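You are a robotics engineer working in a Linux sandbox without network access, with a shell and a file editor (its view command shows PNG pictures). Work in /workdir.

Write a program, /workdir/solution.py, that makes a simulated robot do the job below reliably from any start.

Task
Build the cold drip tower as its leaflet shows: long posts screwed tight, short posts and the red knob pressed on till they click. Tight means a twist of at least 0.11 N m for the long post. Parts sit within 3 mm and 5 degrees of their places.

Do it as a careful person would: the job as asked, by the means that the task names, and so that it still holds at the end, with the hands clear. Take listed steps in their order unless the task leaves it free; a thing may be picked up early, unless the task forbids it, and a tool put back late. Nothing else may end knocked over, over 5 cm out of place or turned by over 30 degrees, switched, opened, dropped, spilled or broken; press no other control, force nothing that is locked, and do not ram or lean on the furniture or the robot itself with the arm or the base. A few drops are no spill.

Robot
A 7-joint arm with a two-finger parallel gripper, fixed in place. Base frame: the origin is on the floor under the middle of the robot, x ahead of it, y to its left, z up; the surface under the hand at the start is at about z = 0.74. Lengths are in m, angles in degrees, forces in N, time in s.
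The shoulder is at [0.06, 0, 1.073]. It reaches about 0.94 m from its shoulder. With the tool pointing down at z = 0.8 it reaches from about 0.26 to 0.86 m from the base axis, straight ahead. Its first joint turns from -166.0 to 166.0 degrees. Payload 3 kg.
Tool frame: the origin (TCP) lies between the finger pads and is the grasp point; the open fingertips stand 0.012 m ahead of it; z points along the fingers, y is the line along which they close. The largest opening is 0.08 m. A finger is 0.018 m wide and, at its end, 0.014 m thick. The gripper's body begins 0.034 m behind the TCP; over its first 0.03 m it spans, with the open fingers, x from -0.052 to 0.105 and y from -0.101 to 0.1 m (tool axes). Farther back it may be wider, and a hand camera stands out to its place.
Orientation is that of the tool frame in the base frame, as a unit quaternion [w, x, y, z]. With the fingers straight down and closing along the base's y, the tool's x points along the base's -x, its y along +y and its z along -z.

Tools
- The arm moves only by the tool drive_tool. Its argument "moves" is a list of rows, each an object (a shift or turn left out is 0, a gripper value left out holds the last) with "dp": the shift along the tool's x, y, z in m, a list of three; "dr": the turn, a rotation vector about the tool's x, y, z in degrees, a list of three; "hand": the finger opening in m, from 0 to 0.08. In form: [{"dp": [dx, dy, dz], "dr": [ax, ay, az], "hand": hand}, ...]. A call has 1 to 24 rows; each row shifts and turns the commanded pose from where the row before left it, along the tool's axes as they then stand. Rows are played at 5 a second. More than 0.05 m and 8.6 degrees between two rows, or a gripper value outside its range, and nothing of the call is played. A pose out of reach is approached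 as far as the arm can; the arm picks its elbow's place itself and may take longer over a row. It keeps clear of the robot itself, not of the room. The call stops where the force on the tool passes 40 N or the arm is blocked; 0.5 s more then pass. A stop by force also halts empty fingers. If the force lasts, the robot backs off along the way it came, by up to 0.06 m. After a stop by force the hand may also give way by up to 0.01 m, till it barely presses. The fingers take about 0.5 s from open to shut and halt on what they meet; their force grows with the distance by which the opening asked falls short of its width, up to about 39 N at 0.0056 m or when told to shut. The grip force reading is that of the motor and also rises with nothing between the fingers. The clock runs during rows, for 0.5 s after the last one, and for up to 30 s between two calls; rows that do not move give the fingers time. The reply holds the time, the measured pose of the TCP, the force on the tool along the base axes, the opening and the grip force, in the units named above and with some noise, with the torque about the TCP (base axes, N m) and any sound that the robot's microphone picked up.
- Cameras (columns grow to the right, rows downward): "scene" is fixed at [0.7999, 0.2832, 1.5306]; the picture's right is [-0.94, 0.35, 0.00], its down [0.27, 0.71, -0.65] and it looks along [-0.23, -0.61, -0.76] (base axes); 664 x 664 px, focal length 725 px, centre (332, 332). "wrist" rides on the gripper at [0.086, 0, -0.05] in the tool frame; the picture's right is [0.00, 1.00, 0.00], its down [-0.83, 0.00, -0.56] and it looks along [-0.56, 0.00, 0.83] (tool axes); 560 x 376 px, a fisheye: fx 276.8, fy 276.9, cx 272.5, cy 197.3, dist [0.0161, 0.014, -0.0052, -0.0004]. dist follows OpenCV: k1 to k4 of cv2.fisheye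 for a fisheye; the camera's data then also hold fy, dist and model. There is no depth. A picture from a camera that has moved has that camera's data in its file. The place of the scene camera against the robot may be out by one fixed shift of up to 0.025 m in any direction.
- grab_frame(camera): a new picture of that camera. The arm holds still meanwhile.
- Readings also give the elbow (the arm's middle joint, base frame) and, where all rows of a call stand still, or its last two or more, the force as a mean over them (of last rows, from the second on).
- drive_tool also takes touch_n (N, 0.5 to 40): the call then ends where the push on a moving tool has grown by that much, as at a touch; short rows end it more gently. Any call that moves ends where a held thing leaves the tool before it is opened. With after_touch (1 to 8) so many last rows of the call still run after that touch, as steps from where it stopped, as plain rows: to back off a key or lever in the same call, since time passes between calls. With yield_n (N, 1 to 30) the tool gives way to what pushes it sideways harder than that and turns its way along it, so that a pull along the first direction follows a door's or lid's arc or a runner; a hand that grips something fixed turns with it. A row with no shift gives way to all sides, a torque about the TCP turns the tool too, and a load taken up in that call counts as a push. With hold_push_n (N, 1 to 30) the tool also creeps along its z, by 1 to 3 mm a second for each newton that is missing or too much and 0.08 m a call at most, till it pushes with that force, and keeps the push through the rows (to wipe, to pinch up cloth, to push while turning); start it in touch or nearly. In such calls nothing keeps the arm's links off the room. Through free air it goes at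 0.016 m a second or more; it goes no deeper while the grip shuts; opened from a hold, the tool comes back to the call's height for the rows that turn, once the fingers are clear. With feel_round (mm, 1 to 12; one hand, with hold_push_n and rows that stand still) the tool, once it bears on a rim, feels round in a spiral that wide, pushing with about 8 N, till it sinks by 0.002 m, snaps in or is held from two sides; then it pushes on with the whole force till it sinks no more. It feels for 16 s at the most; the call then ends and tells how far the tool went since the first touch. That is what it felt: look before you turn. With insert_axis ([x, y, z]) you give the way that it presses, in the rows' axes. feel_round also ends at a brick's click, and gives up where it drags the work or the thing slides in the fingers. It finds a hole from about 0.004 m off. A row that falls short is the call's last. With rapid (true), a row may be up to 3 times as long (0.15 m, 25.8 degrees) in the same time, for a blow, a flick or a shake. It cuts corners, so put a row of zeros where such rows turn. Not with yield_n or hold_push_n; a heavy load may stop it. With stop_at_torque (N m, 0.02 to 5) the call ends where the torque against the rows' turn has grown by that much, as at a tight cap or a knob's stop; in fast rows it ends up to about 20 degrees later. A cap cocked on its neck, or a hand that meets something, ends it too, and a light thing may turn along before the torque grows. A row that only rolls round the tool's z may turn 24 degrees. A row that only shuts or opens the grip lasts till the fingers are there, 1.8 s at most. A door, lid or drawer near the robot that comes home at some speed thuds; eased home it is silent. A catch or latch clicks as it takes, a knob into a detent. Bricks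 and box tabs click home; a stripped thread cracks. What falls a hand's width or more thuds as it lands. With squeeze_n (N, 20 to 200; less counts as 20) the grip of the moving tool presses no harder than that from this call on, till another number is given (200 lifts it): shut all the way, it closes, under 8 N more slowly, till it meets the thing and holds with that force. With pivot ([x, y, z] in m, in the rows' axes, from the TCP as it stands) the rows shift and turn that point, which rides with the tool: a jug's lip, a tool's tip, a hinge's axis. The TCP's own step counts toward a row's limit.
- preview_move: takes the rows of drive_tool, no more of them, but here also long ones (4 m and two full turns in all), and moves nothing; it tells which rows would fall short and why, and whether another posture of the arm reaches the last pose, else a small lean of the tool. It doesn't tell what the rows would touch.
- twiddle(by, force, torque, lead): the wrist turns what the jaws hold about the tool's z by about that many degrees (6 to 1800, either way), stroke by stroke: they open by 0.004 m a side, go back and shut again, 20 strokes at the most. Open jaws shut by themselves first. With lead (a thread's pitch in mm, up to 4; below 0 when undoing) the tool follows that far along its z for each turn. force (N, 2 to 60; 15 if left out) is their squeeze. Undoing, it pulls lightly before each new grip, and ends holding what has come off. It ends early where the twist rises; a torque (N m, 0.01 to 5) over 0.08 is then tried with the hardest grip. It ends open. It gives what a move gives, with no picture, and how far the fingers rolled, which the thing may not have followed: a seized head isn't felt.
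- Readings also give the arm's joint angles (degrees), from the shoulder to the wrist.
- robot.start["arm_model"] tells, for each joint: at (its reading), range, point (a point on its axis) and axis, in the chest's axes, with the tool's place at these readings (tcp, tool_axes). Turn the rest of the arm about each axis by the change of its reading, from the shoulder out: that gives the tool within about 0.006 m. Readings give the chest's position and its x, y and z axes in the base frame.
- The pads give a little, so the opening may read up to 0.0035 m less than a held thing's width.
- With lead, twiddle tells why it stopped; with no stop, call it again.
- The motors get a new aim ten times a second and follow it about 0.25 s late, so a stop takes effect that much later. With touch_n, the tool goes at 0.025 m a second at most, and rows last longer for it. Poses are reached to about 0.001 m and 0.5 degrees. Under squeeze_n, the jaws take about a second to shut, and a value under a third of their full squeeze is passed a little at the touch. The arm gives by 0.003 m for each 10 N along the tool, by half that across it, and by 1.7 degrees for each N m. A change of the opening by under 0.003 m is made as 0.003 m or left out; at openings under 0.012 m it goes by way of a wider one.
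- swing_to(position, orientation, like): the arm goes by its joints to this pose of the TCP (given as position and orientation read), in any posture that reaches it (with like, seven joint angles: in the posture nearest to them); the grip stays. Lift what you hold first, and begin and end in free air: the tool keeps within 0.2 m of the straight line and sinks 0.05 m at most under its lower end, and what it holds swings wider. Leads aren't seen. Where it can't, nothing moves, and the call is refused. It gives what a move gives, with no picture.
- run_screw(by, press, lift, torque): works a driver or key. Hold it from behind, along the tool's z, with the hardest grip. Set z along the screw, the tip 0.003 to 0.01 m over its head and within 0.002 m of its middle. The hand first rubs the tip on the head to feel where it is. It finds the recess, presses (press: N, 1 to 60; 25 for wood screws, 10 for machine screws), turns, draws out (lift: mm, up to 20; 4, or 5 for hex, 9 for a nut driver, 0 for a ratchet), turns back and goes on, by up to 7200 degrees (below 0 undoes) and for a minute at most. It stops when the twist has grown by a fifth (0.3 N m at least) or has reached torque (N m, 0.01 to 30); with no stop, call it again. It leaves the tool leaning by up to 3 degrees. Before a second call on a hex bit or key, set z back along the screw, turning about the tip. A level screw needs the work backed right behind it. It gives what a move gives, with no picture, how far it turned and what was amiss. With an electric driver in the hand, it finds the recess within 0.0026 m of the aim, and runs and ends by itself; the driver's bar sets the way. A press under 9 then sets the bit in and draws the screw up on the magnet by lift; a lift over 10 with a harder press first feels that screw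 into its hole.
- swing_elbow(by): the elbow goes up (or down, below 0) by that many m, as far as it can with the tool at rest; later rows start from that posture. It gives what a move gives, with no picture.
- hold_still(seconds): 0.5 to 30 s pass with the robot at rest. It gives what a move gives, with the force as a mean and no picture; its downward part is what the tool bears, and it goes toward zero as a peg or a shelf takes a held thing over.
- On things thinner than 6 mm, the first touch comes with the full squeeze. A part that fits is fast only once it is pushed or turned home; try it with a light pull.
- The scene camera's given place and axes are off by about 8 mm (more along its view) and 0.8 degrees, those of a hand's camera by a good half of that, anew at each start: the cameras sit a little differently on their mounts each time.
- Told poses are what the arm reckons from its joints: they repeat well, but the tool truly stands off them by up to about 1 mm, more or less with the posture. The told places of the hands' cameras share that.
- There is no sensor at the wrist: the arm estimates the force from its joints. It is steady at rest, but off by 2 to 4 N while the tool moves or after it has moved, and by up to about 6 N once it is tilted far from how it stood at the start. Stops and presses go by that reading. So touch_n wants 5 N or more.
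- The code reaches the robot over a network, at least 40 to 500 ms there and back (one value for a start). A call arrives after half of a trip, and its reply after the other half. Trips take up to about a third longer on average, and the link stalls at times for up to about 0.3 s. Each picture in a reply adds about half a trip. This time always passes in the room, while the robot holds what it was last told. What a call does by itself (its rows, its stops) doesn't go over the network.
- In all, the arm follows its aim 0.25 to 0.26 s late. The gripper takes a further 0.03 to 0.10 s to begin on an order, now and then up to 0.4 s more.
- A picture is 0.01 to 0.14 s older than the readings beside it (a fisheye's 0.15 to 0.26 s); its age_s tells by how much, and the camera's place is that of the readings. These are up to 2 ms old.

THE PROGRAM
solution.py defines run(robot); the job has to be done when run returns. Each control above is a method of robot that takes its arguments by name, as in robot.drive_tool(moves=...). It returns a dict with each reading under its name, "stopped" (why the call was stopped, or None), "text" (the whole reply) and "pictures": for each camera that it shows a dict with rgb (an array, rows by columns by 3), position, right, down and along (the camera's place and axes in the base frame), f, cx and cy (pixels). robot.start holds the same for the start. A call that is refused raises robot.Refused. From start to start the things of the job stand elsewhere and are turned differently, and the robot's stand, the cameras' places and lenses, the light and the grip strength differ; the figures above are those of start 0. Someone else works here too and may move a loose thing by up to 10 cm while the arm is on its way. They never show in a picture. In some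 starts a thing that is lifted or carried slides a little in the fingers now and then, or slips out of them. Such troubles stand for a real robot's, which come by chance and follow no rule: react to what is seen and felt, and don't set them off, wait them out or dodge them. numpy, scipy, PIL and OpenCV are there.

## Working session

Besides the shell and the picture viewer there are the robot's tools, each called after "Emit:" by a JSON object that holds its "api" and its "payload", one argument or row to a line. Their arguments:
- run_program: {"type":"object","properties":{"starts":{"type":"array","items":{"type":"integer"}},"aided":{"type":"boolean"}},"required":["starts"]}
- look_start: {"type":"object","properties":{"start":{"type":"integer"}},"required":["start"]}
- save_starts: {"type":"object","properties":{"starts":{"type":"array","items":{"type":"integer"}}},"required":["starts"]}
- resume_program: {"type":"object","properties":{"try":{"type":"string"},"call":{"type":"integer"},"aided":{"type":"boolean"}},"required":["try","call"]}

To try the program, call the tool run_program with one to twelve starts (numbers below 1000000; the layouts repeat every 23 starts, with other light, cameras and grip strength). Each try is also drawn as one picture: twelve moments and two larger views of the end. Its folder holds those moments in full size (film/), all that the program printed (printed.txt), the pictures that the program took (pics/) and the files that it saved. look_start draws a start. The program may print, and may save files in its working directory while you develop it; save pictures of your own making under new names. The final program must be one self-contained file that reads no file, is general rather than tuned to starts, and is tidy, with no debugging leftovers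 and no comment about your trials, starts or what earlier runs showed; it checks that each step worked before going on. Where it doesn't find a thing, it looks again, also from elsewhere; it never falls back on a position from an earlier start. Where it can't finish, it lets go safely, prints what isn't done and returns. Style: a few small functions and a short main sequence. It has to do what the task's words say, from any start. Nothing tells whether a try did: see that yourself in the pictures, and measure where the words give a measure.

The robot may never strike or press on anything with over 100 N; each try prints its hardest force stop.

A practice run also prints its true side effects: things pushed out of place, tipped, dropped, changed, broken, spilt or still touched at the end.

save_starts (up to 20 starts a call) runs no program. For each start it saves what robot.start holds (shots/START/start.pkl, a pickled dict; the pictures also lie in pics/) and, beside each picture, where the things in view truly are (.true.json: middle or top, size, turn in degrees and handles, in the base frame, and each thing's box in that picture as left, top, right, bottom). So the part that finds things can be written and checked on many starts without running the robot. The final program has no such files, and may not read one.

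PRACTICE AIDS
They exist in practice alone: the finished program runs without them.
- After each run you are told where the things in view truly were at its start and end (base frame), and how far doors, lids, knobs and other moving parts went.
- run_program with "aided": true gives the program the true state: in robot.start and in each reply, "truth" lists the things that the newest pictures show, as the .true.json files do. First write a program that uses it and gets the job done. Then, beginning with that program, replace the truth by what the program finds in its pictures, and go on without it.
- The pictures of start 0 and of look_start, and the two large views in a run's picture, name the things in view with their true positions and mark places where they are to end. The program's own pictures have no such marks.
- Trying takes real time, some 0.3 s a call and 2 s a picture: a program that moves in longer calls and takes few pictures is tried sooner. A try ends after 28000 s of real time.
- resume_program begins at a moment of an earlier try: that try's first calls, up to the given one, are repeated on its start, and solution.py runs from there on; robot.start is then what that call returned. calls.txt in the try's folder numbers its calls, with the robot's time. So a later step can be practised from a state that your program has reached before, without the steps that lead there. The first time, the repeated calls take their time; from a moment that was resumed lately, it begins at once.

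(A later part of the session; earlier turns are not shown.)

```bash
cd /workdir && cat src/d_arm.py src/e_job.py
```

```text
# ---------------------------------------------------------------- the arm

Pose = namedtuple("Pose", "pos rot")
DOWN = np.diag([-1.0, 1.0, -1.0])
UPPER_ARM, FOREARM, STRETCH, CEILING = 326.6, 392.7, 715.5, 1125.0
CAMERA, CAMERA_AXIS = np.array([86.0, 0.0, -50.0]), np.array([-0.56, 0.0, 0.83])


def frame(yaw, tilt=0.0):
    """Tool axes: pointing down, turned by yaw, then tilted so that the camera's side rises."""
    return turn(UP * yaw) @ DOWN @ turn([0, tilt, 0])


def raised(pose, by):
    return Pose(pose.pos + UP * by, pose.rot)


def tilt_of(pose):
    return float(np.degrees(np.arccos(np.clip(-pose.rot[2, 2], -1, 1))))


def to_coordinates(pose):
    """A pose as azimuth, reach, height, roll and two leans. Straight lines in these suit the arm's joints."""
    angle = azimuth(pose.pos)
    roll, *leans = Rotation.from_matrix(turn(UP * -angle) @ pose.rot @ DOWN).as_euler("zyx", degrees=True)
    return np.r_[angle, length(pose.pos[:2] - SHOULDER[:2]), pose.pos[2], (roll + 135) % 360 - 135, leans]


def from_coordinates(c):
    return Pose(polar(*c[:3]), turn(UP * c[0]) @ Rotation.from_euler("zyx", c[3:], degrees=True).as_matrix() @ DOWN)


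def way_between(a, b, step):
    """Poses that lead from a to b, at most a step and 7.5 degrees apart."""
    p, q = to_coordinates(a), to_coordinates(b)
    d = q - p
    shift = length([np.radians(d[0]) * max(p[1], q[1]), d[1], d[2]])
    spin = np.hypot(abs(d[0] + d[3]) + abs(d[0]) / 2, 1.3 * length(d[4:]))
    count = int(max(shift / step, spin / 7.5)) + 1
    return [from_coordinates(p + d * (i + 1) / count) for i in range(count)]


class Arm:
    """The robot, with its latest readings."""

    def __init__(self, robot):
        self.robot, self.camera_errors, self.bumps, self.clicked = robot, [], [], False
        self.note(robot.start)

    def note(self, reply):
        w, x, y, z = reply["orientation"]
        self.pose = Pose(np.array(reply["position"]) * 1000, Rotation.from_quat([x, y, z, w]).as_matrix())
        self.width, self.reply = reply["grip_width"] * 1000, reply
        self.clicked |= any(sound in str(reply.get("heard")) for sound in ("snap", "click"))

    def call(self, control, **arguments):
        try:
            self.note(getattr(self.robot, control)(**arguments))
        except self.robot.Refused as refusal:
            raise Trouble(f"the robot refused a move ({refusal})") from refusal
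        log_call(self, control, arguments)  #DEV

    def follow(self, way, **options):
        """Drives through the poses; tells whether it came to their end."""
        for first in range(0, len(way), 24):
            poses = [self.pose] + way[first:first + 24]
            rows = [{"dp": (a.rot.T @ (b.pos - a.pos) / 1000).round(6).tolist(),
                     "dr": turn_between(a.rot, b.rot).round(3).tolist()} for a, b in zip(poses, poses[1:])]
            self.call("drive_tool", moves=rows, **options)
            if self.reply["stopped"] or length(self.pose.pos - poses[-1].pos) > 8:
                return False
        return True

    def move(self, *poses, step=35.0, still=0):
        """Drives through free air by way of the poses; more slowly where the way leads down."""
        way = [pose for a, b in zip((self.pose,) + poses, poses)
               for pose in way_between(a, b, min(step, 15) if b.pos[2] < a.pos[2] - 5 else step)]
        came = self.follow(way + way[-1:] * still)
        if not came and not self.reply["stopped"] and length(self.pose.pos - way[-1].pos) < 30:
            came = self.follow(way_between(self.pose, way[-1], 10))
        if not came:
            why = self.reply["stopped"] or "out of reach"
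            if "left the tool" in why:
                raise Trouble("a part has slipped from the fingers")
            self.bumps.append(Bump(*self.pose))
            raise Trouble(f"the arm did not get through ({why})")

    def elbow_aside(self):
        return abs(self.reply["joint angles"][2])

    def reset_posture(self):
        """Swings the upper arm back into the upright plane through the hand, which stays where it is."""
        like = [azimuth(self.pose.pos), 6, 0, 108, 0, 65, -45]
        self.call("swing_to", position=self.reply["position"], orientation=self.reply["orientation"], like=like)

    def feel_to(self, pose, force=6.0):
        """Goes slowly toward the pose, and stops at a touch."""
        self.follow(way_between(self.pose, pose, max(2.0, length(pose.pos - self.pose.pos) / 23)), touch_n=force)

    def press(self, force):
        """Pushes straight down. The joints give outward under that load, so the aim leans toward the robot."""
        way = turn(UP * azimuth(self.pose.pos)) @ [-4, 0, -26]
        self.feel_to(Pose(self.pose.pos + way, self.pose.rot), force)

    def jaws(self, opening):
        for _ in range(2):
            self.call("drive_tool", moves=[{"hand": float(np.clip(opening, 0, 80)) / 1000}, {}], squeeze_n=60)
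            if not self.reply["stopped"]:
                return

    def look(self):
        view = View(self.robot.grab_frame(camera="wrist")["pictures"]["wrist"], *self.pose, self.width)
        for error in self.camera_errors:
            view.correct(error)
        log_view(view)  #DEV
        return view


# ---------------------------------------------------------------- keeping clear

class Bump(Pose):
    """A pose in which the arm was held up, by something that the pictures did not show."""

    def distance(self, points):
        return np.full(points.shape[:-1], np.inf)

    def near(self, pose):
        return length(pose.pos - self.pos) < 35 and length(turn_between(pose.rot, self.rot)) < 22


def hand_points(opening):
    solids = hand_shape(opening)
    return np.vstack([skin(solids[:2] + FITTINGS, 17), skin(solids[2:], 9)])


def wrist_place(pose):
    flange = pose.pos - 210 * pose.rot[:, 2]
    outward = np.cross(pose.rot[:, 2], np.cross(flange - SHOULDER, pose.rot[:, 2]))
    return flange - 88 * outward / length(outward)


def stretch(pose):
    return length(wrist_place(pose) - SHOULDER)


def wrist_bend(pose):
    """How much more steeply the hand points down than the forearm. Near 0 two joints line up, and the arm swings about."""
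    wrist = wrist_place(pose) - SHOULDER
    cosine = (wrist @ wrist + FOREARM ** 2 - UPPER_ARM ** 2) / (2 * length(wrist) * FOREARM)
    upright = turn(UP * heading(wrist))[:, ::2]
    return heading(wrist @ upright) - np.degrees(np.arccos(min(1, cosine))) - 12 - heading(pose.rot[:, 2] @ upright)


def strain(pose):
    """Above 0 near the end of the arm's reach or of its wrist's roll, above 1 beyond it."""
    return max(0, stretch(pose) - STRETCH + 8, abs(to_coordinates(pose)[3] - 45) - 151) / 8


def reachable(pose):
    return strain(pose) < 1 and stretch(pose) > 230 and pose.pos[2] < CEILING and wrist_place(pose)[2] > TABLE + 108


def clearance(poses, points, obstacles):
    """For each pose, the least gap between the obstacles and the points (in the tool's axes) or the forearm."""
    hands = np.array([points @ pose.rot.T + pose.pos for pose in poses])
    wrists = np.array([wrist_place(pose) for pose in poses])[:, None]
    forearms = wrists + np.linspace(0, 0.5, 7)[:, None] * (SHOULDER + UP * 100 - wrists)
    left = np.cross(UP, wrists - SHOULDER)
    forearms = np.hstack([forearms, forearms[:, :4] + 65 * left / length(left)[..., None] + UP * 20])
    gaps = np.full(len(poses), 99.0)
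    for obstacle in obstacles:
        if isinstance(obstacle, Bump):
            gaps[[obstacle.near(pose) for pose in poses]] = -1
        gaps = np.minimum(gaps, obstacle.distance(forearms).min(1) - 75)
        near = obstacle.distance(hands[:, ::12]).min(1) < 90
        if near.any():
            gaps[near] = np.minimum(gaps[near], obstacle.distance(hands[near]).min(1))
    return gaps


def best_pose(poses, points, obstacles, least, roll=45.0, headroom=60):
    """Of the poses that the hand can come down to, the one with most room, least lean and a roll near the given one."""
    poses = [p for p in poses if reachable(p) and reachable(raised(p, headroom))
             and (points @ p.rot[2]).min() + p.pos[2] > TABLE - 2]
    if not poses:
        return None
    gaps = np.min([clearance([raised(p, by) for p in poses], points, obstacles) for by in (0, 22, 45, 70, 100, 130)], 0)
    c = np.array([to_coordinates(p) for p in poses])
    merit = np.minimum(gaps, 18) - 0.012 * abs(c[:, 3] - roll) - 0.15 * length(c[:, 4:]) - 100 * (gaps < least)
    merit += 0.05 * c[:, 4] - [6 * strain(p) + 12 * abs(p.rot[2, 1]) + 0.3 * max(0, 12 - wrist_bend(p)) for p in poses]
    best_pose.gap = gaps[merit.argmax()]  #DEV
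    return poses[merit.argmax()] if gaps.max() >= least else None


def within_reach(pose):
    """The pose, drawn toward the robot as far as it takes."""
    c = to_coordinates(pose)
    c[2] = min(c[2], CEILING)
    while stretch(from_coordinates(c)) > STRETCH:
        c[1] -= 4
    return from_coordinates(c)


def route(start, goal, points, obstacles, floor):
    """A way from start to goal that keeps above the floor, off the table, and over what stands between them."""
    across = [start] + way_between(start, goal, 25)
    lowest = [TABLE + 22 - min((points @ p.rot[2]).min(), (wrist_place(p) - p.pos)[2] - 95) for p in across[1:-1]]
    heights = np.r_[start.pos[2], np.maximum(lowest, min(start.pos[2], goal.pos[2])), goal.pos[2]].clip(floor)

    def lifted(i):
        return within_reach(raised(across[i], heights[i] - across[i].pos[2]))

    tight = np.arange(1, len(across) - 1)
    while len(tight) and heights.max() < CEILING:
        tight = tight[clearance([lifted(i) for i in tight], points, obstacles) < 22]
        heights[tight] += 15
    heights = maximum_filter1d(heights, 3)
    heights = np.minimum(np.maximum.accumulate(heights), np.maximum.accumulate(heights[::-1])[::-1])
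    return [lifted(i) for i in range(len(across))] + [goal]


# ---------------------------------------------------------------- the work place

# Survey poses: azimuth from the middle of the work, reach, height, roll and tilt.
SURVEY = [(-33, 490, 1000, 0, 15), (0, 520, 1000, 0, 15), (30, 530, 1000, 0, 15), (15, 620, 980, 90, 0),
          (30, 700, 1000, 180, 34), (10, 680, 980, 180, 34), (-10, 680, 980, 180, 34), (-30, 700, 1000, 180, 34),
          (-14, 580, 980, 90, 0)]
SURE = 0.2
ORIGIN = Pose(np.zeros(3), np.eye(3))


class Bench:
    """What stands where, and what the hand holds."""

    def __init__(self, robot):
        self.arm = Arm(robot)
        self.loose, self.tower, self.fixed, self.done = [], [], [], []
        self.held = self.grip = self.lost = self.cover = self.tape = self.middle = None
        _S["bench"] = self  #DEV

    def others(self, part=None):
        return [t for t in self.loose + self.tower if t is not part and t is not self.held]

    def movable(self):
        return [t for t in self.loose if t.kind not in ("rod", "stand")]

    def obstacles(self, part=None):
        return self.others(part) + self.fixed + self.arm.bumps

    def carried(self):
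        """Where the held part is."""
        return self.grip.moved_with(ORIGIN, self.arm.pose)

    def tool_for(self, place):
        """The tool pose that brings the held part to the place."""
        rot = place.rot @ self.grip.rot.T
        return Pose(place.pos - rot @ self.grip.pos, rot)

    def go(self, goal):
        points, floor = hand_points(self.arm.width), TABLE + 160
        if self.held:
            points, floor = np.vstack([points, self.grip.points]), TABLE
        self.arm.move(*route(self.arm.pose, goal, points, self.obstacles(), floor), still=3)

    def travel(self, goal):
        """Goes to the pose, and keeps the elbow from drifting aside."""
        self.go(goal)
        if self.arm.elbow_aside() > 25:
            self.arm.call("swing_elbow", by=0.3)
            self.arm.move(goal, still=2)
        if self.arm.elbow_aside() > 40:
            self.go(from_coordinates([azimuth(goal.pos), 590, 1090, 45, 0, 0]))
            self.arm.reset_posture()
            self.go(goal)


def sweep(bench, aside=0):
    """Pictures of the whole table."""
    views = []
    for angle, r, z, roll, tilt in SURVEY:
        angle += bench.middle + aside
        pose = Pose(polar(angle, r, z), frame(angle + roll, tilt))
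        while clearance([pose], hand_points(80), bench.obstacles())[0] < 20:
            pose = within_reach(raised(pose, 20))
        bench.travel(pose)
        views.append(bench.arm.look())
    return views


def look_around(bench, spot, distance, rolls):
    """Pictures of a spot from several sides."""
    views = []
    for roll in rolls:
        axes = [frame(azimuth(spot) + roll + more, tilt) for more in (-30, -15, 0, 15, 30) for tilt in (0, 17, 34, 50)]
        for farther in (0, 50, 110):
            poses = [Pose(spot - rot @ (CAMERA + (distance + farther) * CAMERA_AXIS), rot) for rot in axes]
            poses = [raised(p, min(0, CEILING - 5 - p.pos[2])) for p in poses if wrist_bend(p) > 10]
            pose = best_pose(poses, hand_points(bench.arm.width), bench.obstacles(), 15, roll, 0)
            if pose:
                bench.travel(pose)
                views.append(bench.arm.look())
                break
    return views or [bench.arm.look()]


def correct_camera(arm, views, error):
    arm.camera_errors.append(error)
    for view in views:
        view.correct(error)


def find_parts(bench, views):
    """All the parts, and the pictures laid out over the table. Looks again from elsewhere if some are missing."""
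    kinds = [kind for kind, look in LOOKS.items() for _ in range(look.count)]
    for aside in (-12, 12, None):
        overhead = Overhead(views, polar(bench.middle, 600, TABLE), 620)
        fits = find(kinds, overhead, [])
        log("found", [(f.thing.kind, round(f.score, 2)) for f in fits[-4:]])  #DEV
        missing = Counter(kinds) - Counter(fit.thing.kind for fit in fits if fit.score > 0.6 * SURE)
        if not missing:
            return [fit.thing for fit in fits], overhead
        if aside:
            views += sweep(bench, aside)
    raise Trouble(f"not to be seen: {', '.join(missing)}")


def survey(bench):
    """Looks over the table, learns how the camera sits, and finds the parts and what is in the way."""
    scene = bench.arm.robot.start["pictures"]["scene"]
    eye, along = np.array(scene["position"]) * 1000, np.array(scene["along"])
    bench.middle = azimuth(eye + along * (TABLE - eye[2]) / along[2])
    views = sweep(bench)
    pairs = match_features(views)
    correct_camera(bench.arm, views, error_from_features(views, pairs))
    points, miss, sound = intersect(views, pairs, np.zeros(6))
    bench.fixed = find_leaflet(points[sound & (abs(miss) < 0.6) & (points[:, 2] > TABLE + 15)], views)
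    parts, overhead = find_parts(bench, views)
    base, rod = first_of("base", parts), first_of("rod", parts)
    parts.append(examine(Thing("stand", rod.pos - UP * ROD_FOOT), views, parts, 2).thing)
    bench.tower, bench.loose = [base], [part for part in parts if part is not base]
< truncated lines 343-442 >
...ses(part, tilts, foot=0.0):
    """Tool poses that hold a part from its upper side. A shelf is held between its hole and an edge."""
    height, width = GRIPS[part.kind]
    if part.round:
        outward = heading(part.local(2 * part.pos - [*SHOULDER[:2], part.pos[2]]))
        spots = [(np.zeros(3), outward + roll) for roll in (*range(-165, 196, 15), 188, 201)]
    else:
        out = [0, part.solids[0].hx - width / 2, 0]
        spots = [(turn(UP * side) @ out, side + flip) for side in (0, 90, 180, 270) for flip in (0, 180)]
    return [Pose(part.world(spot + UP * max(height, foot + 2 + fingertip_drop(tilt))), part.rot @ frame(yaw, tilt))
            for (spot, yaw), tilt in product(spots, tilts)]


def lying_grasps(part, skews):
    """Tool poses that hold a toppled part. Gripped askew, it turns into line as the fingers shut."""
    fingers, yaw = skin(hand_shape(opening_for(part))[2:], 30), heading(part.rot[:, 2])
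    spots = part.world(np.outer([5 + 0.75 * GRIPS[part.kind][0]] + LOWER_GRIPS.get(part.kind, []), UP))
    poses, floor = [], max(TABLE, part.bottom) + 0.3
    tilts, rolls = (-35, -16, 0, 16, 30, 46, 54, 66), (0, -12, 12, -30, 30)
    for spot, flip, tilt, roll, skew in product(spots, (0, 180), tilts, rolls, skews):
        sideways = turn(turn(UP * (yaw + skew))[:, 0] * roll)
        rot = sideways @ frame(yaw + skew + flip, tilt)
        lift = max(3, (floor - spot[2] - (fingers @ rot[2]).min()) / sideways[2, 2])
        if lift < fingertip_drop(tilt) - 2.5:
            poses.append(Pose(spot + lift * sideways[:, 2], rot))
    return poses


def lined_up(part, pose):
    """Where the part is once the fingers have shut on it in that pose."""
    if abs(pose.rot[:, 1] @ part.rot[:, 2]) < 0.05:
        return part.at(part.pos)
    skew = (heading(pose.rot[:, 1]) - heading(part.rot[:, 2])) % 180 - 90
    return part.moved_with(pose, Pose(pose.pos, turn(UP * skew) @ pose.rot))


def lean_left(grip, drop=0):
    """How far a part in that grip still leans when the hand has turned as far as the table lets it."""
    tilt, height = heading([-grip.rot[2, 2], grip.rot[0, 2]]), grip.local(ORIGIN.pos)[2] + drop
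    return np.clip(tilt, -20 - 0.42 * height, min(76, 48 + 0.6 * height)) - tilt


def can_stand(grip):
    return abs(lean_left(grip)) < min(30, 60 * grip.radius / grip.height)


def opening_for(part, skew=0.0):
    return min(80, GRIPS[part.kind][1] + (14 + 0.6 * skew if part.fallen else 10))


def widest_opening(part, pose, obstacles):
    """The opening to come down with: wider than it has to be, if the fingers have room for that."""
    least = opening_for(part, length(turn_between(part.rot, lined_up(part, pose).rot)))
    wider = [] if part.fallen else [least + 12, least + 6]
    return next((opening for opening in wider if clearance([pose], hand_points(opening), obstacles)[0] > 5), least)


def choose_grasp(part, obstacles, least=3):
    """The best pose to take the part in: with the hand upright if there is room for that."""
    points = hand_points(opening_for(part))
    if part.inverted:
        return best_pose(grasp_poses(part.flipped(), (-22, -28, 54), part.solids[0].z0), points, obstacles, least)
    if not part.fallen or part.kind not in TOPPLED:
        pose = part.lean < 35 and best_pose(grasp_poses(part, [SLANT[part.kind]]), points, obstacles, max(least, 5))
        return pose or best_pose(grasp_poses(part, TILTS), points, obstacles, least)
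    pose = best_pose([p for p in lying_grasps(part, [0]) if can_stand(part.moved_with(p, ORIGIN))], points, obstacles, least)
    for skew in (0, 15, 30, 42):
        poses = [] if pose else lying_grasps(part, {-skew, skew})
        poses = [p for p in poses if all(o.distance(lined_up(part, p).points).min() > -3 for o in obstacles)]
        pose = pose or best_pose(poses, hand_points(opening_for(part, skew)), obstacles, least)
    return pose


def push_start(part, way, obstacles):
    """The pose from which the shut fingers can push the part that way: at its middle, or else near an end."""
    axes, points = turn(UP * heading(way)), hand_points(0)
    ahead, aside, _ = (part.points @ axes).T
    for y in aside.min() + np.ptp(aside) * np.array([0.5, 0.12, 0.88]):
        tip = axes @ [ahead[abs(aside - y) < 12].min() - 20, y, part.bottom + 3]
        hands = [(frame(azimuth(tip) + roll, tilt), fingertip_drop(tilt)) for roll in range(-105, 196, 15) for tilt in TILTS]
        poses = [Pose(tip + np.r_[-8 * rot[:2, 2], drop], rot) for rot, drop in hands]
        for share in (0, 1, 0.33, 0.67):
            later = [Pose(pose.pos + share * way, pose.rot) for pose in poses]
            poses = poses and list(compress(poses, (clearance(later, points, obstacles) > 1) & list(map(reachable, later))))
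        pose = best_pose(poses, points, obstacles + [part], 1)
        if pose:
            return pose
    return None


def rake(bench, part):
    """Pushes a part that the fingers cannot get round toward open ground in easy reach, and finds it again."""
    def room(way, share):
        return min(obstacle.distance(part.points + share * way).min() for obstacle in obstacles)

    def remoteness(way):
        return max(0, abs(length((part.middle + way - SHOULDER)[:2]) - 570) - 130)

    arm, obstacles = bench.arm, bench.obstacles(part)
    ways = [turn(UP * (heading(part.rot[:, 2]) + angle))[:, 0] * 85 for angle in range(0, 360, 10)]
    ways = [way for way in ways if min(room(way, share) for share in (0.2, 0.45, 0.7)) > min(0, room(way, 0)) - 2]
    for way in sorted(ways, key=lambda way: remoteness(way) - min(50, room(way, 0.7))):
        pose = push_start(part, way, obstacles)
        if pose:
            log("RAKE", part.kind, way, to_coordinates(pose), best_pose.gap)  #DEV
            bench.travel(raised(pose, 60))
            arm.jaws(0)
            arm.feel_to(pose, 7)
            if length(arm.pose.pos - pose.pos) < 8:
                arm.feel_to(Pose(arm.pose.pos + way, pose.rot), 7)
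                arm.move(Pose(arm.pose.pos - way / 20, pose.rot))
            else:
                arm.bumps.append(Bump(*pose))
            arm.move(within_reach(raised(arm.pose, 60)), step=12)
            part.take_place(part.at(part.pos + 0.7 * way))
            return find_again(bench, part)
    raise Trouble(f"the hand cannot get at the {part.kind}")


def make_room(bench, part):
    """Moves aside loose parts, or else this one, until the hand can get at it; gives the pose to take it in."""
    movable = [t for t in bench.movable() if t is not part]
    for _ in range(5):
        pose = choose_grasp(part, bench.obstacles(part))
        if pose:
            return pose
        pose = choose_grasp(part, [t for t in bench.obstacles(part) if t not in movable], 0.5)
        way = [raised(pose, by) for by in (0, 30, 70)] if pose else []
        blockers = [t for t in movable if way and clearance(way, hand_points(opening_for(part)), [t]).min() < 3]
        if pose and not blockers:
            return pose
        blocker = next((t for t in blockers if choose_grasp(t, bench.obstacles(t))), None)
        if blocker:
            log("ROOM for", part.kind)  #DEV
            take(bench, blocker)
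            set_down(bench, part)
        else:
            rake(bench, part)
    raise Trouble(f"the hand cannot get at the {part.kind}")


def hover_over(bench, part):
    """Brings the open hand over the part, wherever that now is; gives the pose to take it in."""
    for _ in range(4):
        pose = make_room(bench, part)
        log("take", part.kind, to_coordinates(pose), best_pose.gap)  #DEV
        bench.travel(raised(pose, 60))
        bench.arm.jaws(widest_opening(part, pose, bench.obstacles(part)))
        view = bench.arm.look()
        fit, before = recognise(part, view, bench.others()), part.at(part.pos)
        log("  seen", fit.score, fit.thing.pos - part.pos)  #DEV
        notice_moves(bench, view)
        if fit.score > SURE:
            hand = view.hand.at(*pose).moved_with(before, fit.thing)
            part.take_place(fit.thing)
            if clearance([hand], hand_points(bench.arm.width), bench.obstacles(part))[0] > 0:
                return Pose(hand.pos, hand.rot)
        elif length(part.pos - before.pos) < 1:
            find_again(bench, part)
    raise Trouble(f"the {part.kind} does not stay where it was seen")


def come_down(bench, part, pose):
    """Lowers the open fingers round the part. A stretched arm may feel a touch where there is none, so it tries twice."""
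    arm = bench.arm
    arm.move(raised(pose, max(25, part.points[:, 2].max() + 18 - pose.pos[2])), step=20)
    for _ in range(2):
        arm.follow(way_between(arm.pose, pose, 5.0) + [pose] * 2, touch_n=7)
        fit = recognise(part, arm.look(), bench.others(), 3)
        log("  at", arm.pose.pos - pose.pos, fit.score, (fit.thing.pos - part.pos) @ pose.rot)  #DEV
        if fit.score < SURE / 2:
            break
        if length(arm.pose.pos - pose.pos) < 4:
            return
    raise Trouble(f"the {part.kind} did not come between the fingers")


def take(bench, part):
    """Grips the part, measures how it sits between the fingers, and lifts it."""
    arm, pose = bench.arm, hover_over(bench, part)
    come_down(bench, part, pose)
    arm.jaws(0)
    if not by_its_body(part, arm):
        raise Trouble(f"the fingers did not shut on the {part.kind}")
    fit = refine(lined_up(part, pose), [arm.look()], [], (1.5, 1.5, 0.05, 0.01, 0.01, 3), (7, 5, 4, 3, 2, 2))
    log("  shut", fit.score, (fit.thing.middle - part.middle) @ pose.rot)  #DEV
    bench.held, bench.grip = part, fit.thing.moved_with(arm.pose, ORIGIN)
    arm.move(raised(arm.pose, 45), step=15)
    if not by_its_body(part, arm):
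        measure_grip(bench, arm.look())


def holds(bench):
    return bench.held and bench.arm.width > 3


def by_its_body(part, arm):
    """Whether the fingers span the part where they should; a post that slips may be caught by its pin."""
    return -5.5 < arm.width - GRIPS[part.kind][1] < 3


def check_grip(bench):
    if not holds(bench):
        raise Trouble(f"the {bench.held.kind} has slipped from the fingers")


def measure_grip(bench, view):
    """Finds in the picture how the held part now sits between the fingers: it may have slid down, or swung."""
    check_grip(bench)
    held, tool = bench.carried(), bench.arm.pose
    drops = np.outer(np.arange(GRIPS[held.kind][0] - 14 - held.height, 4, 0.5), UP)
    swung = [held.moved_with(tool, Pose(tool.pos, tool.rot @ turn([0, a, 0]))) for a in range(-24, 25, 2)]
    guesses = held, slide([held], [view], [], drops), slide(swung, [view], [], lattice(14, 1.0, *tool.rot.T[::2]))
    fits = [refine(guess, [view], [], (0.15, 0.15, 3, 0.01, 0.01, 1), (4, 3, 2, 2)) for guess in guesses]
    best = np.argmax([fit.score - doubt for fit, doubt in zip(fits, (0, 0.01, 0.18))])
    log("  SLID" if best else "  grip", *[f.score for f in fits], fits[best].thing.middle - held.middle)  #DEV
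    bench.grip = fits[best].thing.moved_with(tool, ORIGIN)


def lies_across(part):
    """Whether the part lies across the arm's line. The hand can then lean along it either way, to stand it up."""
    return 80 < abs((heading(part.rot[:, 2]) - azimuth(part.middle) + 180) % 360 - 180) < 112


def bring(bench, places, above, carrier=None):
    """Carries the held part to above the first of the places that suits the hand; gives that place, turned to suit."""
    for place in places:
        turned = [place.spun(angle) for angle in range(0, 360, 15 if place.round else 90)]
        poses = [bench.tool_for(p) for p in turned if not p.fallen or lies_across(p)]
        pose = best_pose(poses, hand_points(bench.arm.width + 10), bench.obstacles(carrier), 0)
        if pose:
            log("bring", to_coordinates(pose), best_pose.gap)  #DEV
            bench.travel(raised(pose, above))
            return bench.grip.moved_with(ORIGIN, pose)
    raise Trouble(f"the hand cannot bring the {bench.held.kind} to its place")


def draw_back(arm, kind):
    """Opens the fingers a little and draws the hand up."""
    arm.jaws(13 if kind == "filter" else GRIPS[kind][1] + 12)
    arm.move(within_reach(raised(arm.pose, 24)), step=8)
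    arm.move(within_reach(raised(arm.pose, 36)), step=20, still=3)


def let_go(bench):
    part, bench.held = bench.held, None
    part.take_place(bench.carried())
    draw_back(bench.arm, part.kind)


def free_spots(bench, part, shunned):
    """Bare places on the table, the best first: clear of the tower, of the shunned part, and of the arm's way to far parts."""
    def lane(thing, r):
        return length(spots - np.linspace(thing.pos, polar(azimuth(thing.pos), r, TABLE), 6)[:, None]).min(0)

    spots = np.array([polar(bench.middle + a, r, TABLE + 10) for a in range(-54, 55, 2) for r in range(430, 760, 15)])
    far = [t for t in bench.others(part) if t is shunned or length(t.pos[:2] - SHOULDER[:2]) > 800]
    room = np.min([bench.cover.distance(spots) + 20, bench.tape.distance(spots) + 20, lane(bench.tower[0], 900) - 130]
                  + [lane(t, min(650, length(t.pos[:2] - SHOULDER[:2]))) - 80 for t in far]
                  + [t.distance(spots) for t in bench.obstacles(part)], 0) - part.radius - 40 * part.fallen
    away = length(spots[:, :2] - part.middle[:2])
    merit = np.minimum(room, 60) - 0.04 * away - 30 * (away < 50)
    log("  spot room", room[merit.argmax()])  #DEV
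    return spots[np.argsort(-merit)[:200:10]] - UP * 10


def resting_places(bench, shunned):
    """Places to leave the held part: standing, leaning so that it drops on its foot, or else on its side."""
    part, grip = bench.held, bench.grip
    drops = (0, 18, 36, 54) if part.inverted else (0,)
    turned = turn(lean_left(grip, drops[-1]) * grip.rot[1])
    shape = part.at(np.zeros(3), turned if can_stand(grip) or part.inverted else part.rot)
    return [shape.at(spot - np.r_[shape.middle[:2], shape.bottom - drop])
            for spot in free_spots(bench, part, shunned) for drop in drops]


def set_down(bench, shunned=None):
    """Puts the held part on a free spot of the table, or the rod in its stand."""
    arm, part = bench.arm, bench.held
    stand = first_of("stand", bench.loose) if part.kind == "rod" and can_stand(bench.grip) else None
    places, above = ([Thing("rod", stand.pos + UP * ROD_FOOT)], 30) if stand else (resting_places(bench, shunned), 12)
    place = bring(bench, places, above + 13, stand)
    measure_grip(bench, arm.look())
    arm.move(raised(bench.tool_for(place), above), step=5)
    arm.feel_to(raised(bench.tool_for(place), -8))
    log("  down", bench.carried().pos - place.pos)  #DEV
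    let_go(bench)
    if 1 < place.lean < 45:
        place = Thing(part.kind, np.r_[place.pos[:2], TABLE])
    fit = recognise(place, arm.look(), bench.others(part))
    log("  set", fit.score, fit.thing.pos - place.pos)  #DEV
    part.take_place(fit.thing)
    if fit.score < SURE:
        find_again(bench, part)
```

```bash
cd /workdir && sed -n 118,225p src/e_job.py; cat dev/build.py dev/ed.py; cat dev/true.sh; cat dev/m25.py
```

```text
    parts, overhead = find_parts(bench, views)
    base, rod = first_of("base", parts), first_of("rod", parts)
    parts.append(examine(Thing("stand", rod.pos - UP * ROD_FOOT), views, parts, 2).thing)
    bench.tower, bench.loose = [base], [part for part in parts if part is not base]
    bench.cover, bench.tape, clutter = find_clutter(overhead, parts + bench.fixed)
    bench.fixed.append(clutter)
    views += look_around(bench, base.middle, 170, (150, 45, -60))
    for reach in (4, 3, 2, 1.5, 1.5):
        correct_camera(bench.arm, views, error_from_edges(views, parts, reach))
    log("camera", np.sum(bench.arm.camera_errors[1:], 0))  #DEV


def first_of(kind, things):
    return next(thing for thing in things if thing.kind == kind)


def notice_moves(bench, view):
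    """Follows loose parts that are no longer where they were, as far as the picture shows them."""
    for part in bench.movable():
        others = bench.others(part)
        if length(part.middle - view.eye) > 330 or not view.sees(part.points + UP, others).all():
            continue
        if recognise(part, view, others, 4).score < SURE / 2:
            for fit in find([part.kind], Overhead([view], np.r_[part.pos[:2], TABLE], 140), others):
                log("  NOTICED", part.kind, fit.score, fit.thing.pos - part.pos)  #DEV
                if fit.score > 1.5 * SURE:
                    part.take_place(fit.thing)


def guesses_on_tower(bench, part, views):
    """Fits for a part that has come down on the tower: on a board, on its top, or askew in its own place."""
    kind, others = part.kind, bench.others(part)
    tops = [board.world(UP * board.solids[0].z1) for board in bench.tower if not board.round]
    fits = [search(kind, Overhead(views, top, 80), others, 4) for top in tops]
    perched = Thing(kind, np.r_[tops[0][:2], max(t.pos[2] + t.height for t in bench.tower)])
    fits.append(settle(examine(perched, views, others, 30, 0), views, others))
    place = place_of(next_step(bench), bench.tower)
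    if place.kind == kind:
        tips = [turn(UP * angle) @ [[lean / 4, 0], [0, lean], [lean / 3, 0]] for angle in range(0, 360, 45) for lean in (12, 26)]
        fits.append(best_settled([fit_freely(place.nudged(tip.T.ravel()), views, others) for tip in tips], views, others))
    return fits


def best_guesses(bench, part, views, reach):
    """Where the pictures may show a part that has gone, the likeliest place first."""
    others, spot = bench.others(part), np.r_[part.pos[:2], TABLE]
    views = [view.without(others) for view in views]
    fits = [search(part.kind, Overhead(views, spot, reach), others, 6, [bench.cover])]
    if fits[0].score < 2.5 * SURE:
        guesses = tumbled(part.kind, nearest_views(part, views), others, spot + UP * 140)
        fits.append(best_settled([fit_freely(guess, views, others) for guess in guesses[:16]], views, others))
        fits += guesses_on_tower(bench, part, views)
    log("  AGAIN", part.kind, [(i, round(f.score, 2), f.thing.middle.round(), round(f.thing.lean)) for i, f in enumerate(fits) if f.score > 0.1])  #DEV
    barred = [bench.cover] + [other for other in others if other.kind == part.kind]
    fits = [fit for fit in fits if fit.count > 30 and all(place.distance(fit.thing.middle) > 0 for place in barred)]
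    return sorted(fits, key=lambda fit: -fit.score) or [NOTHING]


def look_closer(bench, fits, views, others):
    """Settles between the guesses round the likeliest one, in pictures from nearby."""
    best = fits[0].thing
    close = look_around(bench, best.middle, 170, (170, 70, -40))
    views = [view.without(others) for view in close + nearest_views(best, views)[:3 - len(close)]]
    guesses = [fit.thing.spun(angle) for fit in fits for angle in (0, 180) if length(fit.thing.middle - best.middle) < 30]
    return best_settled([examine(guess, views, others, 14, 20, 0.35) for guess in guesses], views, others, 0.35)


def find_again(bench, part):
    """Looks for a part that has gone: near its last place, then all over the table."""
    bench.lost = part
    bench.arm.jaws(80)
    for aside in (None, 0, 14):
        spot = np.r_[part.pos[:2], (TABLE + part.pos[2]) / 2]
        views = look_around(bench, spot, 270, (0, 90, 170)) if aside is None else sweep(bench, aside)
        fit, *_ = fits = best_guesses(bench, part, views, 220 if aside is None else 600)
        if fit.score > SURE / 3 and (fit.score < 2.5 * SURE or fit.thing.lean > 2):
            fit = look_closer(bench, fits, views, bench.others(part))
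            log("  CLOSER", fit.score, fit.thing.middle, round(fit.thing.lean))  #DEV
        if fit.score > 1.25 * SURE:
            bench.lost = None
            return part.take_place(fit.thing)
    raise Trouble(f"the {part.kind} is not to be seen")


# ---------------------------------------------------------------- taking and putting down

# Where each kind is held: the height of the grasp point above its foot, and its width there.
GRIPS = {
    "coaster": (15.8, 54), "carafe": (42, 54), "collar": (18, 46), "long post": (97, 22),
    "large shelf": (14.5, 43.6), "amber glass": (48, 54.2), "filter": (45, 7.8), "spreader": (19.5, 54.2),
    "short post": (58, 15.2), "small shelf": (14.5, 24.8), "blue glass": (48, 58), "rod": (66, 7.2),
    "lid": (19.5, 57.8), "knob": (15, 21),
}
LOWER_GRIPS = {"long post": [45, 14], "short post": [22, 7], "rod": [20]}
TILTS = (0, 10, 20, 30, 40, 48, 54, -12, -18, -23, -28)
# The hand's tilt for mounting a part. A short post that is gripped dead straight can jolt against the table.
SLANT = Counter({"short post": 8})


def fingertip_drop(tilt):
    return abs(frame(0, tilt)[2]) @ [9, 0, 12]


def grasp_poses(part, tilts, foot=0.0):
    """Tool poses that hold a part from its upper side. A shelf is held between its hole and an edge."""
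    height, width = GRIPS[part.kind]
    if part.round:
        outward = heading(part.local(2 * part.pos - [*SHOULDER[:2], part.pos[2]]))
"""build.py final | build.py main.py [state file]"""
import sys, glob, base64, zlib
src=''.join(open(f).read() for f in sorted(glob.glob('/workdir/src/[a-y]_*.py')))
if sys.argv[1]=='final':
    src=''.join(l for l in src.splitlines(True) if '#DEV' not in l)
else:
    src+=open('/workdir/dev/log.py').read()
    src+='STATE = %r\n'%(base64.b64encode(zlib.compress(open(sys.argv[2],'rb').read())) if len(sys.argv)>2 else None)
    if sys.argv[1]!='dev': src+=open(sys.argv[1]).read()
compile(src,'solution.py','exec'); open('/workdir/solution.py','w').write(src); print(src.count('\n'),'lines')
def sub(f,a,b):
    import glob
    f=glob.glob('/workdir/src/'+f+'_*.py')[0]; s=open(f).read(); assert s.count(a)==1,(f,a,s.count(a)); open(f,'w').write(s.replace(a,b))
def redo(f,name,new):
    """replace a top-level def"""
    import glob,re
    f=glob.glob('/workdir/src/'+f+'_*.py')[0]; s=open(f).read()
    m=re.search(r'^(def|class) '+name+r'\b.*?(?=\n\n\n|\n?\Z)',s,re.S|re.M); assert m,name
    open(f,'w').write(s[:m.start()]+new.strip('\n')+s[m.end():] if new else s[:m.start()-3]+s[m.end():])
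#!/bin/bash
for r in /workdir/runs/$1*; do echo -n "${r##*_} "; grep "TRUE before end" $r/log.txt | sed -E 's/.*belief \[[^]]*\]//; s/\.//g; s/\[ +/[/g; s/ +/ /g; s/-0([] ])/0\1/g'; done
_run = run
def run(robot):
    grab = robot.grab_frame; T = {}
    class R:
        def __getattr__(s, k): return getattr(robot, k)
        def grab_frame(s, **k):
            r = grab(**k)
            for t in r.get('truth', []): T[t['name']] = t
            return r
    keep = save_state
    def ss(b, tag):
        keep(b, tag)
        if tag == 'end' and 'truth' in robot.start:
            R().grab_frame(camera='scene'); _S['calls'] += 1
            c = np.array(T['drip tower base']['centre']) * 1000; A = turn(UP * azimuth(c))
            log('TRUE before', tag, 'base', c[:2], 'belief', ((b.tower[0].pos - c) @ A)[:2], ' '.join('%s%s%s' % (''.join(w[:3] for w in k.split()[-2:]), ((np.array(t['centre']) * 1000 - c) @ A)[:2].round(), t['tilt'] or '') for k, t in T.items() if 'post' not in k and 'base' not in k and length(np.array(t['centre'][:2]) * 1000 - c[:2]) < 20))
    globals()['save_state'] = ss
    _run(R())
```

```bash
cd /workdir && cat src/a_model.py; ls runs | tail -30
```

```text
"""Builds the cold drip tower of the leaflet.

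Lengths are in mm and angles in degrees, except where they pass to or from the robot.
"""
from collections import Counter, namedtuple
from contextlib import suppress
from copy import copy
from functools import cached_property
from itertools import combinations, compress, product

import cv2
import numpy as np
from scipy.ndimage import maximum_filter1d
from scipy.optimize import least_squares
from scipy.spatial.transform import Rotation

TABLE = 740.0
LEVEL, UP = np.eye(3)[:2], np.eye(3)[2]
SHOULDER = np.array([60.0, 0.0, 1073.0])


class Trouble(Exception):
    """A step did not work."""


# ---------------------------------------------------------------- shapes

Solid = namedtuple("Solid", "round hx hy z0 z1 x y")
Ring = namedtuple("Ring", "r z x y", defaults=(0, 0))


def cyl(r, z0, z1, x=0, y=0):
    return Solid(True, r, r, z0, z1, x, y)


def box(hx, hy, z0, z1, x=0, y=0):
    return Solid(False, hx, hy, z0, z1, x, y)


def corners(d):
    return [(d, d), (-d, d), (-d, -d), (d, -d)]


LONG_AT, SHORT_AT = corners(51), corners(33)

# Each kind of part: its solids, and further circles that show on it. The origin is under its middle.
SHAPES = {
    "base": ([box(68, 68, 6, 22), box(70, 70, 0, 6), cyl(33, 22, 36)] + [cyl(2.5, 22, 33, *c) for c in LONG_AT],
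             [Ring(29, 36)]),
    "coaster": ([cyl(27.3, 0, 8.1)], [Ring(27.3, 0.8)]),
    "carafe": ([cyl(27, 0, 44), cyl(21, 56, 60)], [Ring(18.2, 59.8), Ring(27, 2.2)]),
    "collar": ([cyl(23, 6, 15), cyl(17, 0, 6)], []),
    "long post": ([cyl(10.9, 0, 105.2), cyl(4.2, 105.2, 117.4)], []),
    "large shelf": ([box(65, 65, 0, 10)] + [cyl(2.8, 10, 21, *c) for c in SHORT_AT],
                    [Ring(23.2, 10)] + [Ring(4.9, 10, *c) for c in LONG_AT]),
    "amber glass": ([cyl(27, 20, 56.4), cyl(22, 0, 20)], [Ring(24.2, 56), Ring(22, 1.5)]),
    "filter": ([cyl(18.3, 0, 5.7), cyl(3.9, 5.7, 42.4)], [Ring(18.3, 1)]),
    "spreader": ([cyl(27.1, 6, 15), cyl(22.6, 0, 6)], [Ring(24, 15)]),
    "short post": ([cyl(7.7, 0, 64.2), cyl(3.2, 64.2, 76.5)], []),
    "small shelf": ([box(44, 44, 0, 10)], [Ring(21.2, 10)] + [Ring(4, 10, *c) for c in SHORT_AT]),
    "blue glass": ([cyl(29, 16, 56), cyl(20, 0, 16)], [Ring(26.6, 56)]),
    "rod": ([cyl(3.4, 4, 71), cyl(1.7, 0, 4)], []),
    "brass tip": ([cyl(3.4, 0, 7.3), cyl(2.8, 7.3, 8)], []),
    "lid": ([cyl(28.9, 6, 14), cyl(24.2, 0, 6)], [Ring(4.3, 14)]),
    "knob": ([cyl(10.9, 0, 14), cyl(9, 14, 16.1)], [Ring(3.6, 0)]),
    "stand": ([box(20, 20, 0, 5), cyl(10.6, 5, 26)], []),
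    "leaflet front": ([box(150, 210, -0.1, 0, -150), box(146, 202, -0.1, 0, -146)], []),
}
# The heights at which a solid ends without a sharp edge.
ROUNDED = {("coaster", 0), ("carafe", 0), ("carafe", 44), ("carafe", 56), ("amber glass", 0), ("filter", 0),
           ("rod", 4), ("knob", 14), ("brass tip", 0)}


def turn(vector):
    return Rotation.from_rotvec(vector, degrees=True).as_matrix()


def turn_between(a, b):
    """The rotation vector that takes axes a to axes b, in the axes a."""
    return Rotation.from_matrix(a.T @ b).as_rotvec(degrees=True)


def heading(v):
    return float(np.degrees(np.arctan2(v[1], v[0])))


def azimuth(p):
    return heading(p[:2] - SHOULDER[:2])


def polar(angle, r, z):
    return turn(UP * angle) @ [r, 0, z] + SHOULDER * [1, 1, 0]


def length(v):
    return np.linalg.norm(v, axis=-1)


def skin(solids, spacing):
    """Points on the faces of the solids."""
    points = []
    for s in solids:
        counts = [max(3, int(size / spacing) + 2) for size in (2 * s.hx, 2 * s.hy)] + [int((s.z1 - s.z0) / spacing) + 2]
        spans = [np.linspace(-1, 1, count) for count in counts]
        p = np.stack(np.meshgrid(*spans, indexing="ij"), -1).reshape(-1, 3)
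        p = p[abs(p).max(1) == 1]
        if s.round:
            p[:, :2] *= (abs(p[:, :2]).max(1) / (length(p[:, :2]) + 1e-9))[:, None]
        points.append(p * [s.hx, s.hy, (s.z1 - s.z0) / 2] + [s.x, s.y, (s.z0 + s.z1) / 2])
    return np.vstack(points)


class Thing:
    """A rigid shape at a place."""

    def __init__(self, kind, pos, rot=None, solids=None):
        self.kind, self.pos = kind, np.array(pos, float)
        self.rot = np.eye(3) if rot is None else rot
        self.solids, self.rings = SHAPES.get(kind, (solids, []))
        self.round = self.solids[0].round

    def at(self, pos, rot=None):
        return Thing(self.kind, pos, self.rot if rot is None else rot, self.solids)

    def take_place(self, other):
        self.pos, self.rot = other.pos, other.rot

    def moved_with(self, old, new):
        """Carried along by something that goes from the old place to the new one."""
        spin = Rotation.from_matrix(new.rot @ old.rot.T).as_matrix()
        return self.at(new.pos + spin @ (self.pos - old.pos), spin @ self.rot)

    def world(self, points):
        return np.asarray(points, float) @ self.rot.T + self.pos

    def local(self, points):
        return (points - self.pos) @ self.rot

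    @property
    def height(self):
        return max(s.z1 for s in self.solids)

    @property
    def radius(self):
        return self.solids[0].hx * (1 if self.round else 1.42)

    @property
    def middle(self):
        return self.world(UP * self.height / 2)

    @property
    def lean(self):
        return float(np.degrees(np.arccos(np.clip(self.rot[2, 2], -1, 1))))

    @property
    def fallen(self):
        return self.lean > 45

    @property
    def points(self):
        return self.world(skin(self.solids, 9))

    @property
    def bottom(self):
        return self.points[:, 2].min()

    @property
    def inverted(self):
        return self.lean > 135

    def flipped(self):
        """Turned over, with its main solid where it was."""
        return self.at(self.world(UP * (self.solids[0].z0 + self.solids[0].z1)), self.rot * [1, -1, -1])

    def spun(self, angle):
        return self.nudged(np.r_[0, 0, 0, 0, 0, angle])

    def nudged(self, step):
        """Shifted by step[:3] and turned about its middle by step[3:]."""
        spin = turn(step[3:])
        return self.at(self.middle + spin @ (self.pos - self.middle) + step[:3], spin @ self.rot)

    def distance(self, points):
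        """How far the points are from the shape; below zero inside it."""
        p, best = self.local(points), np.inf
        for s in self.solids:
            x, y = abs(p[..., 0] - s.x), abs(p[..., 1] - s.y)
            gaps = [np.hypot(x, y) - s.hx] if s.round else [x - s.hx, y - s.hy]
            gaps = np.array(gaps + [np.maximum(s.z0 - p[..., 2], p[..., 2] - s.z1)])
            outside = np.sqrt((np.maximum(gaps, 0) ** 2).sum(0))
            best = np.minimum(best, outside + np.minimum(gaps.max(0), 0))
        return best

    def hides(self, eye, points, margin):
        """Which points the shape, grown by the margin, hides from the eye."""
        start = self.local(eye)
        way = self.local(points) - start + 1e-9
        hidden = np.zeros(way.shape[:-1], bool)
        for s in self.solids:
            low = np.array([s.x - s.hx, s.y - s.hy, s.z0]) - margin
            high = np.array([s.x + s.hx, s.y + s.hy, s.z1]) + margin
            a, b = (low - start) / way, (high - start) / way
            enter, leave = np.minimum(a, b).max(-1), np.maximum(a, b).min(-1)
            if s.round:
                off = start[:2] - (s.x, s.y)
                flat = (way[..., :2] ** 2).sum(-1)
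                mid = -(way[..., :2] @ off) / flat
                half = np.sqrt(np.maximum(mid ** 2 - (off @ off - (s.hx + margin) ** 2) / flat, 0))
                enter, leave = np.maximum(enter, mid - half), np.minimum(leave, mid + half)
            hidden |= np.maximum(enter, 0) < np.minimum(leave, 1)
        return hidden

    def curves(self, eye, spacing):
        """The edges and outlines as seen from the eye: chains of points in the thing's own axes."""
        def line(a, b):
            return np.linspace(a, b, int(length(np.subtract(a, b)) / spacing) + 2)

        def circle(r, z, x, y):
            a = np.linspace(0, 2 * np.pi, max(9, int(6.3 * r / spacing)))
            return np.c_[x + r * np.cos(a), y + r * np.sin(a), z + 0 * a]

        eye, chains = self.local(eye), [circle(*ring) for ring in self.rings]
        for s in self.solids:
            if s.round:
                chains += [circle(s.hx, z, s.x, s.y) for z in (s.z0, s.z1) if (self.kind, z) not in ROUNDED]
                off = eye[:2] - (s.x, s.y)
                spread = np.arccos(min(1, s.hx / (length(off) + 1e-9)))
                for a in np.arctan2(off[1], off[0]) + np.array([-spread, spread]):
                    x, y = s.x + s.hx * np.cos(a), s.y + s.hx * np.sin(a)
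                    chains.append(line((x, y, s.z0), (x, y, s.z1)))
            else:
                for z, (i, (u, v)) in product((s.z0, s.z1), enumerate(corners(1))):
                    a, b = corners(1)[i - 1]
                    chains.append(line((s.x + u * s.hx, s.y + v * s.hy, z), (s.x + a * s.hx, s.y + b * s.hy, z)))
        return chains


FITTINGS = [box(12, 15, -88, -51, -41), box(19, 14, -76, -40, 87), box(25, 7, -100, -66, 55), cyl(55, -260, -110)]


def hand_shape(opening):
    """The gripper's body and its fingers, in the tool's axes."""
    solids = [box(20, 101, -62, -35), box(31, 103, -110, -62)]
    for side in (-1, 1):
        y = side * opening / 2
        solids += [box(9.5, 7, -10, 12, 0, y + side * 7), box(10.5, 7, -20, -10, 0, y + side * 14),
                   box(10.5, 7, -35, -20, 0, y + side * 19)]
    return solids
031_start300
031_start301
031_start302
031_start303
031_start304
032_start301
032_start400
032_start401
032_start402
032_start403
032_start404
033_start405
033_start406
033_start407
033_start408
033_start409
033_start410
034_start411
034_start412
034_start413
034_start414
034_start415
034_start417
035_start411
036_start411
037_start411
038_start411
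039_start411
040_start413
041_start413
```

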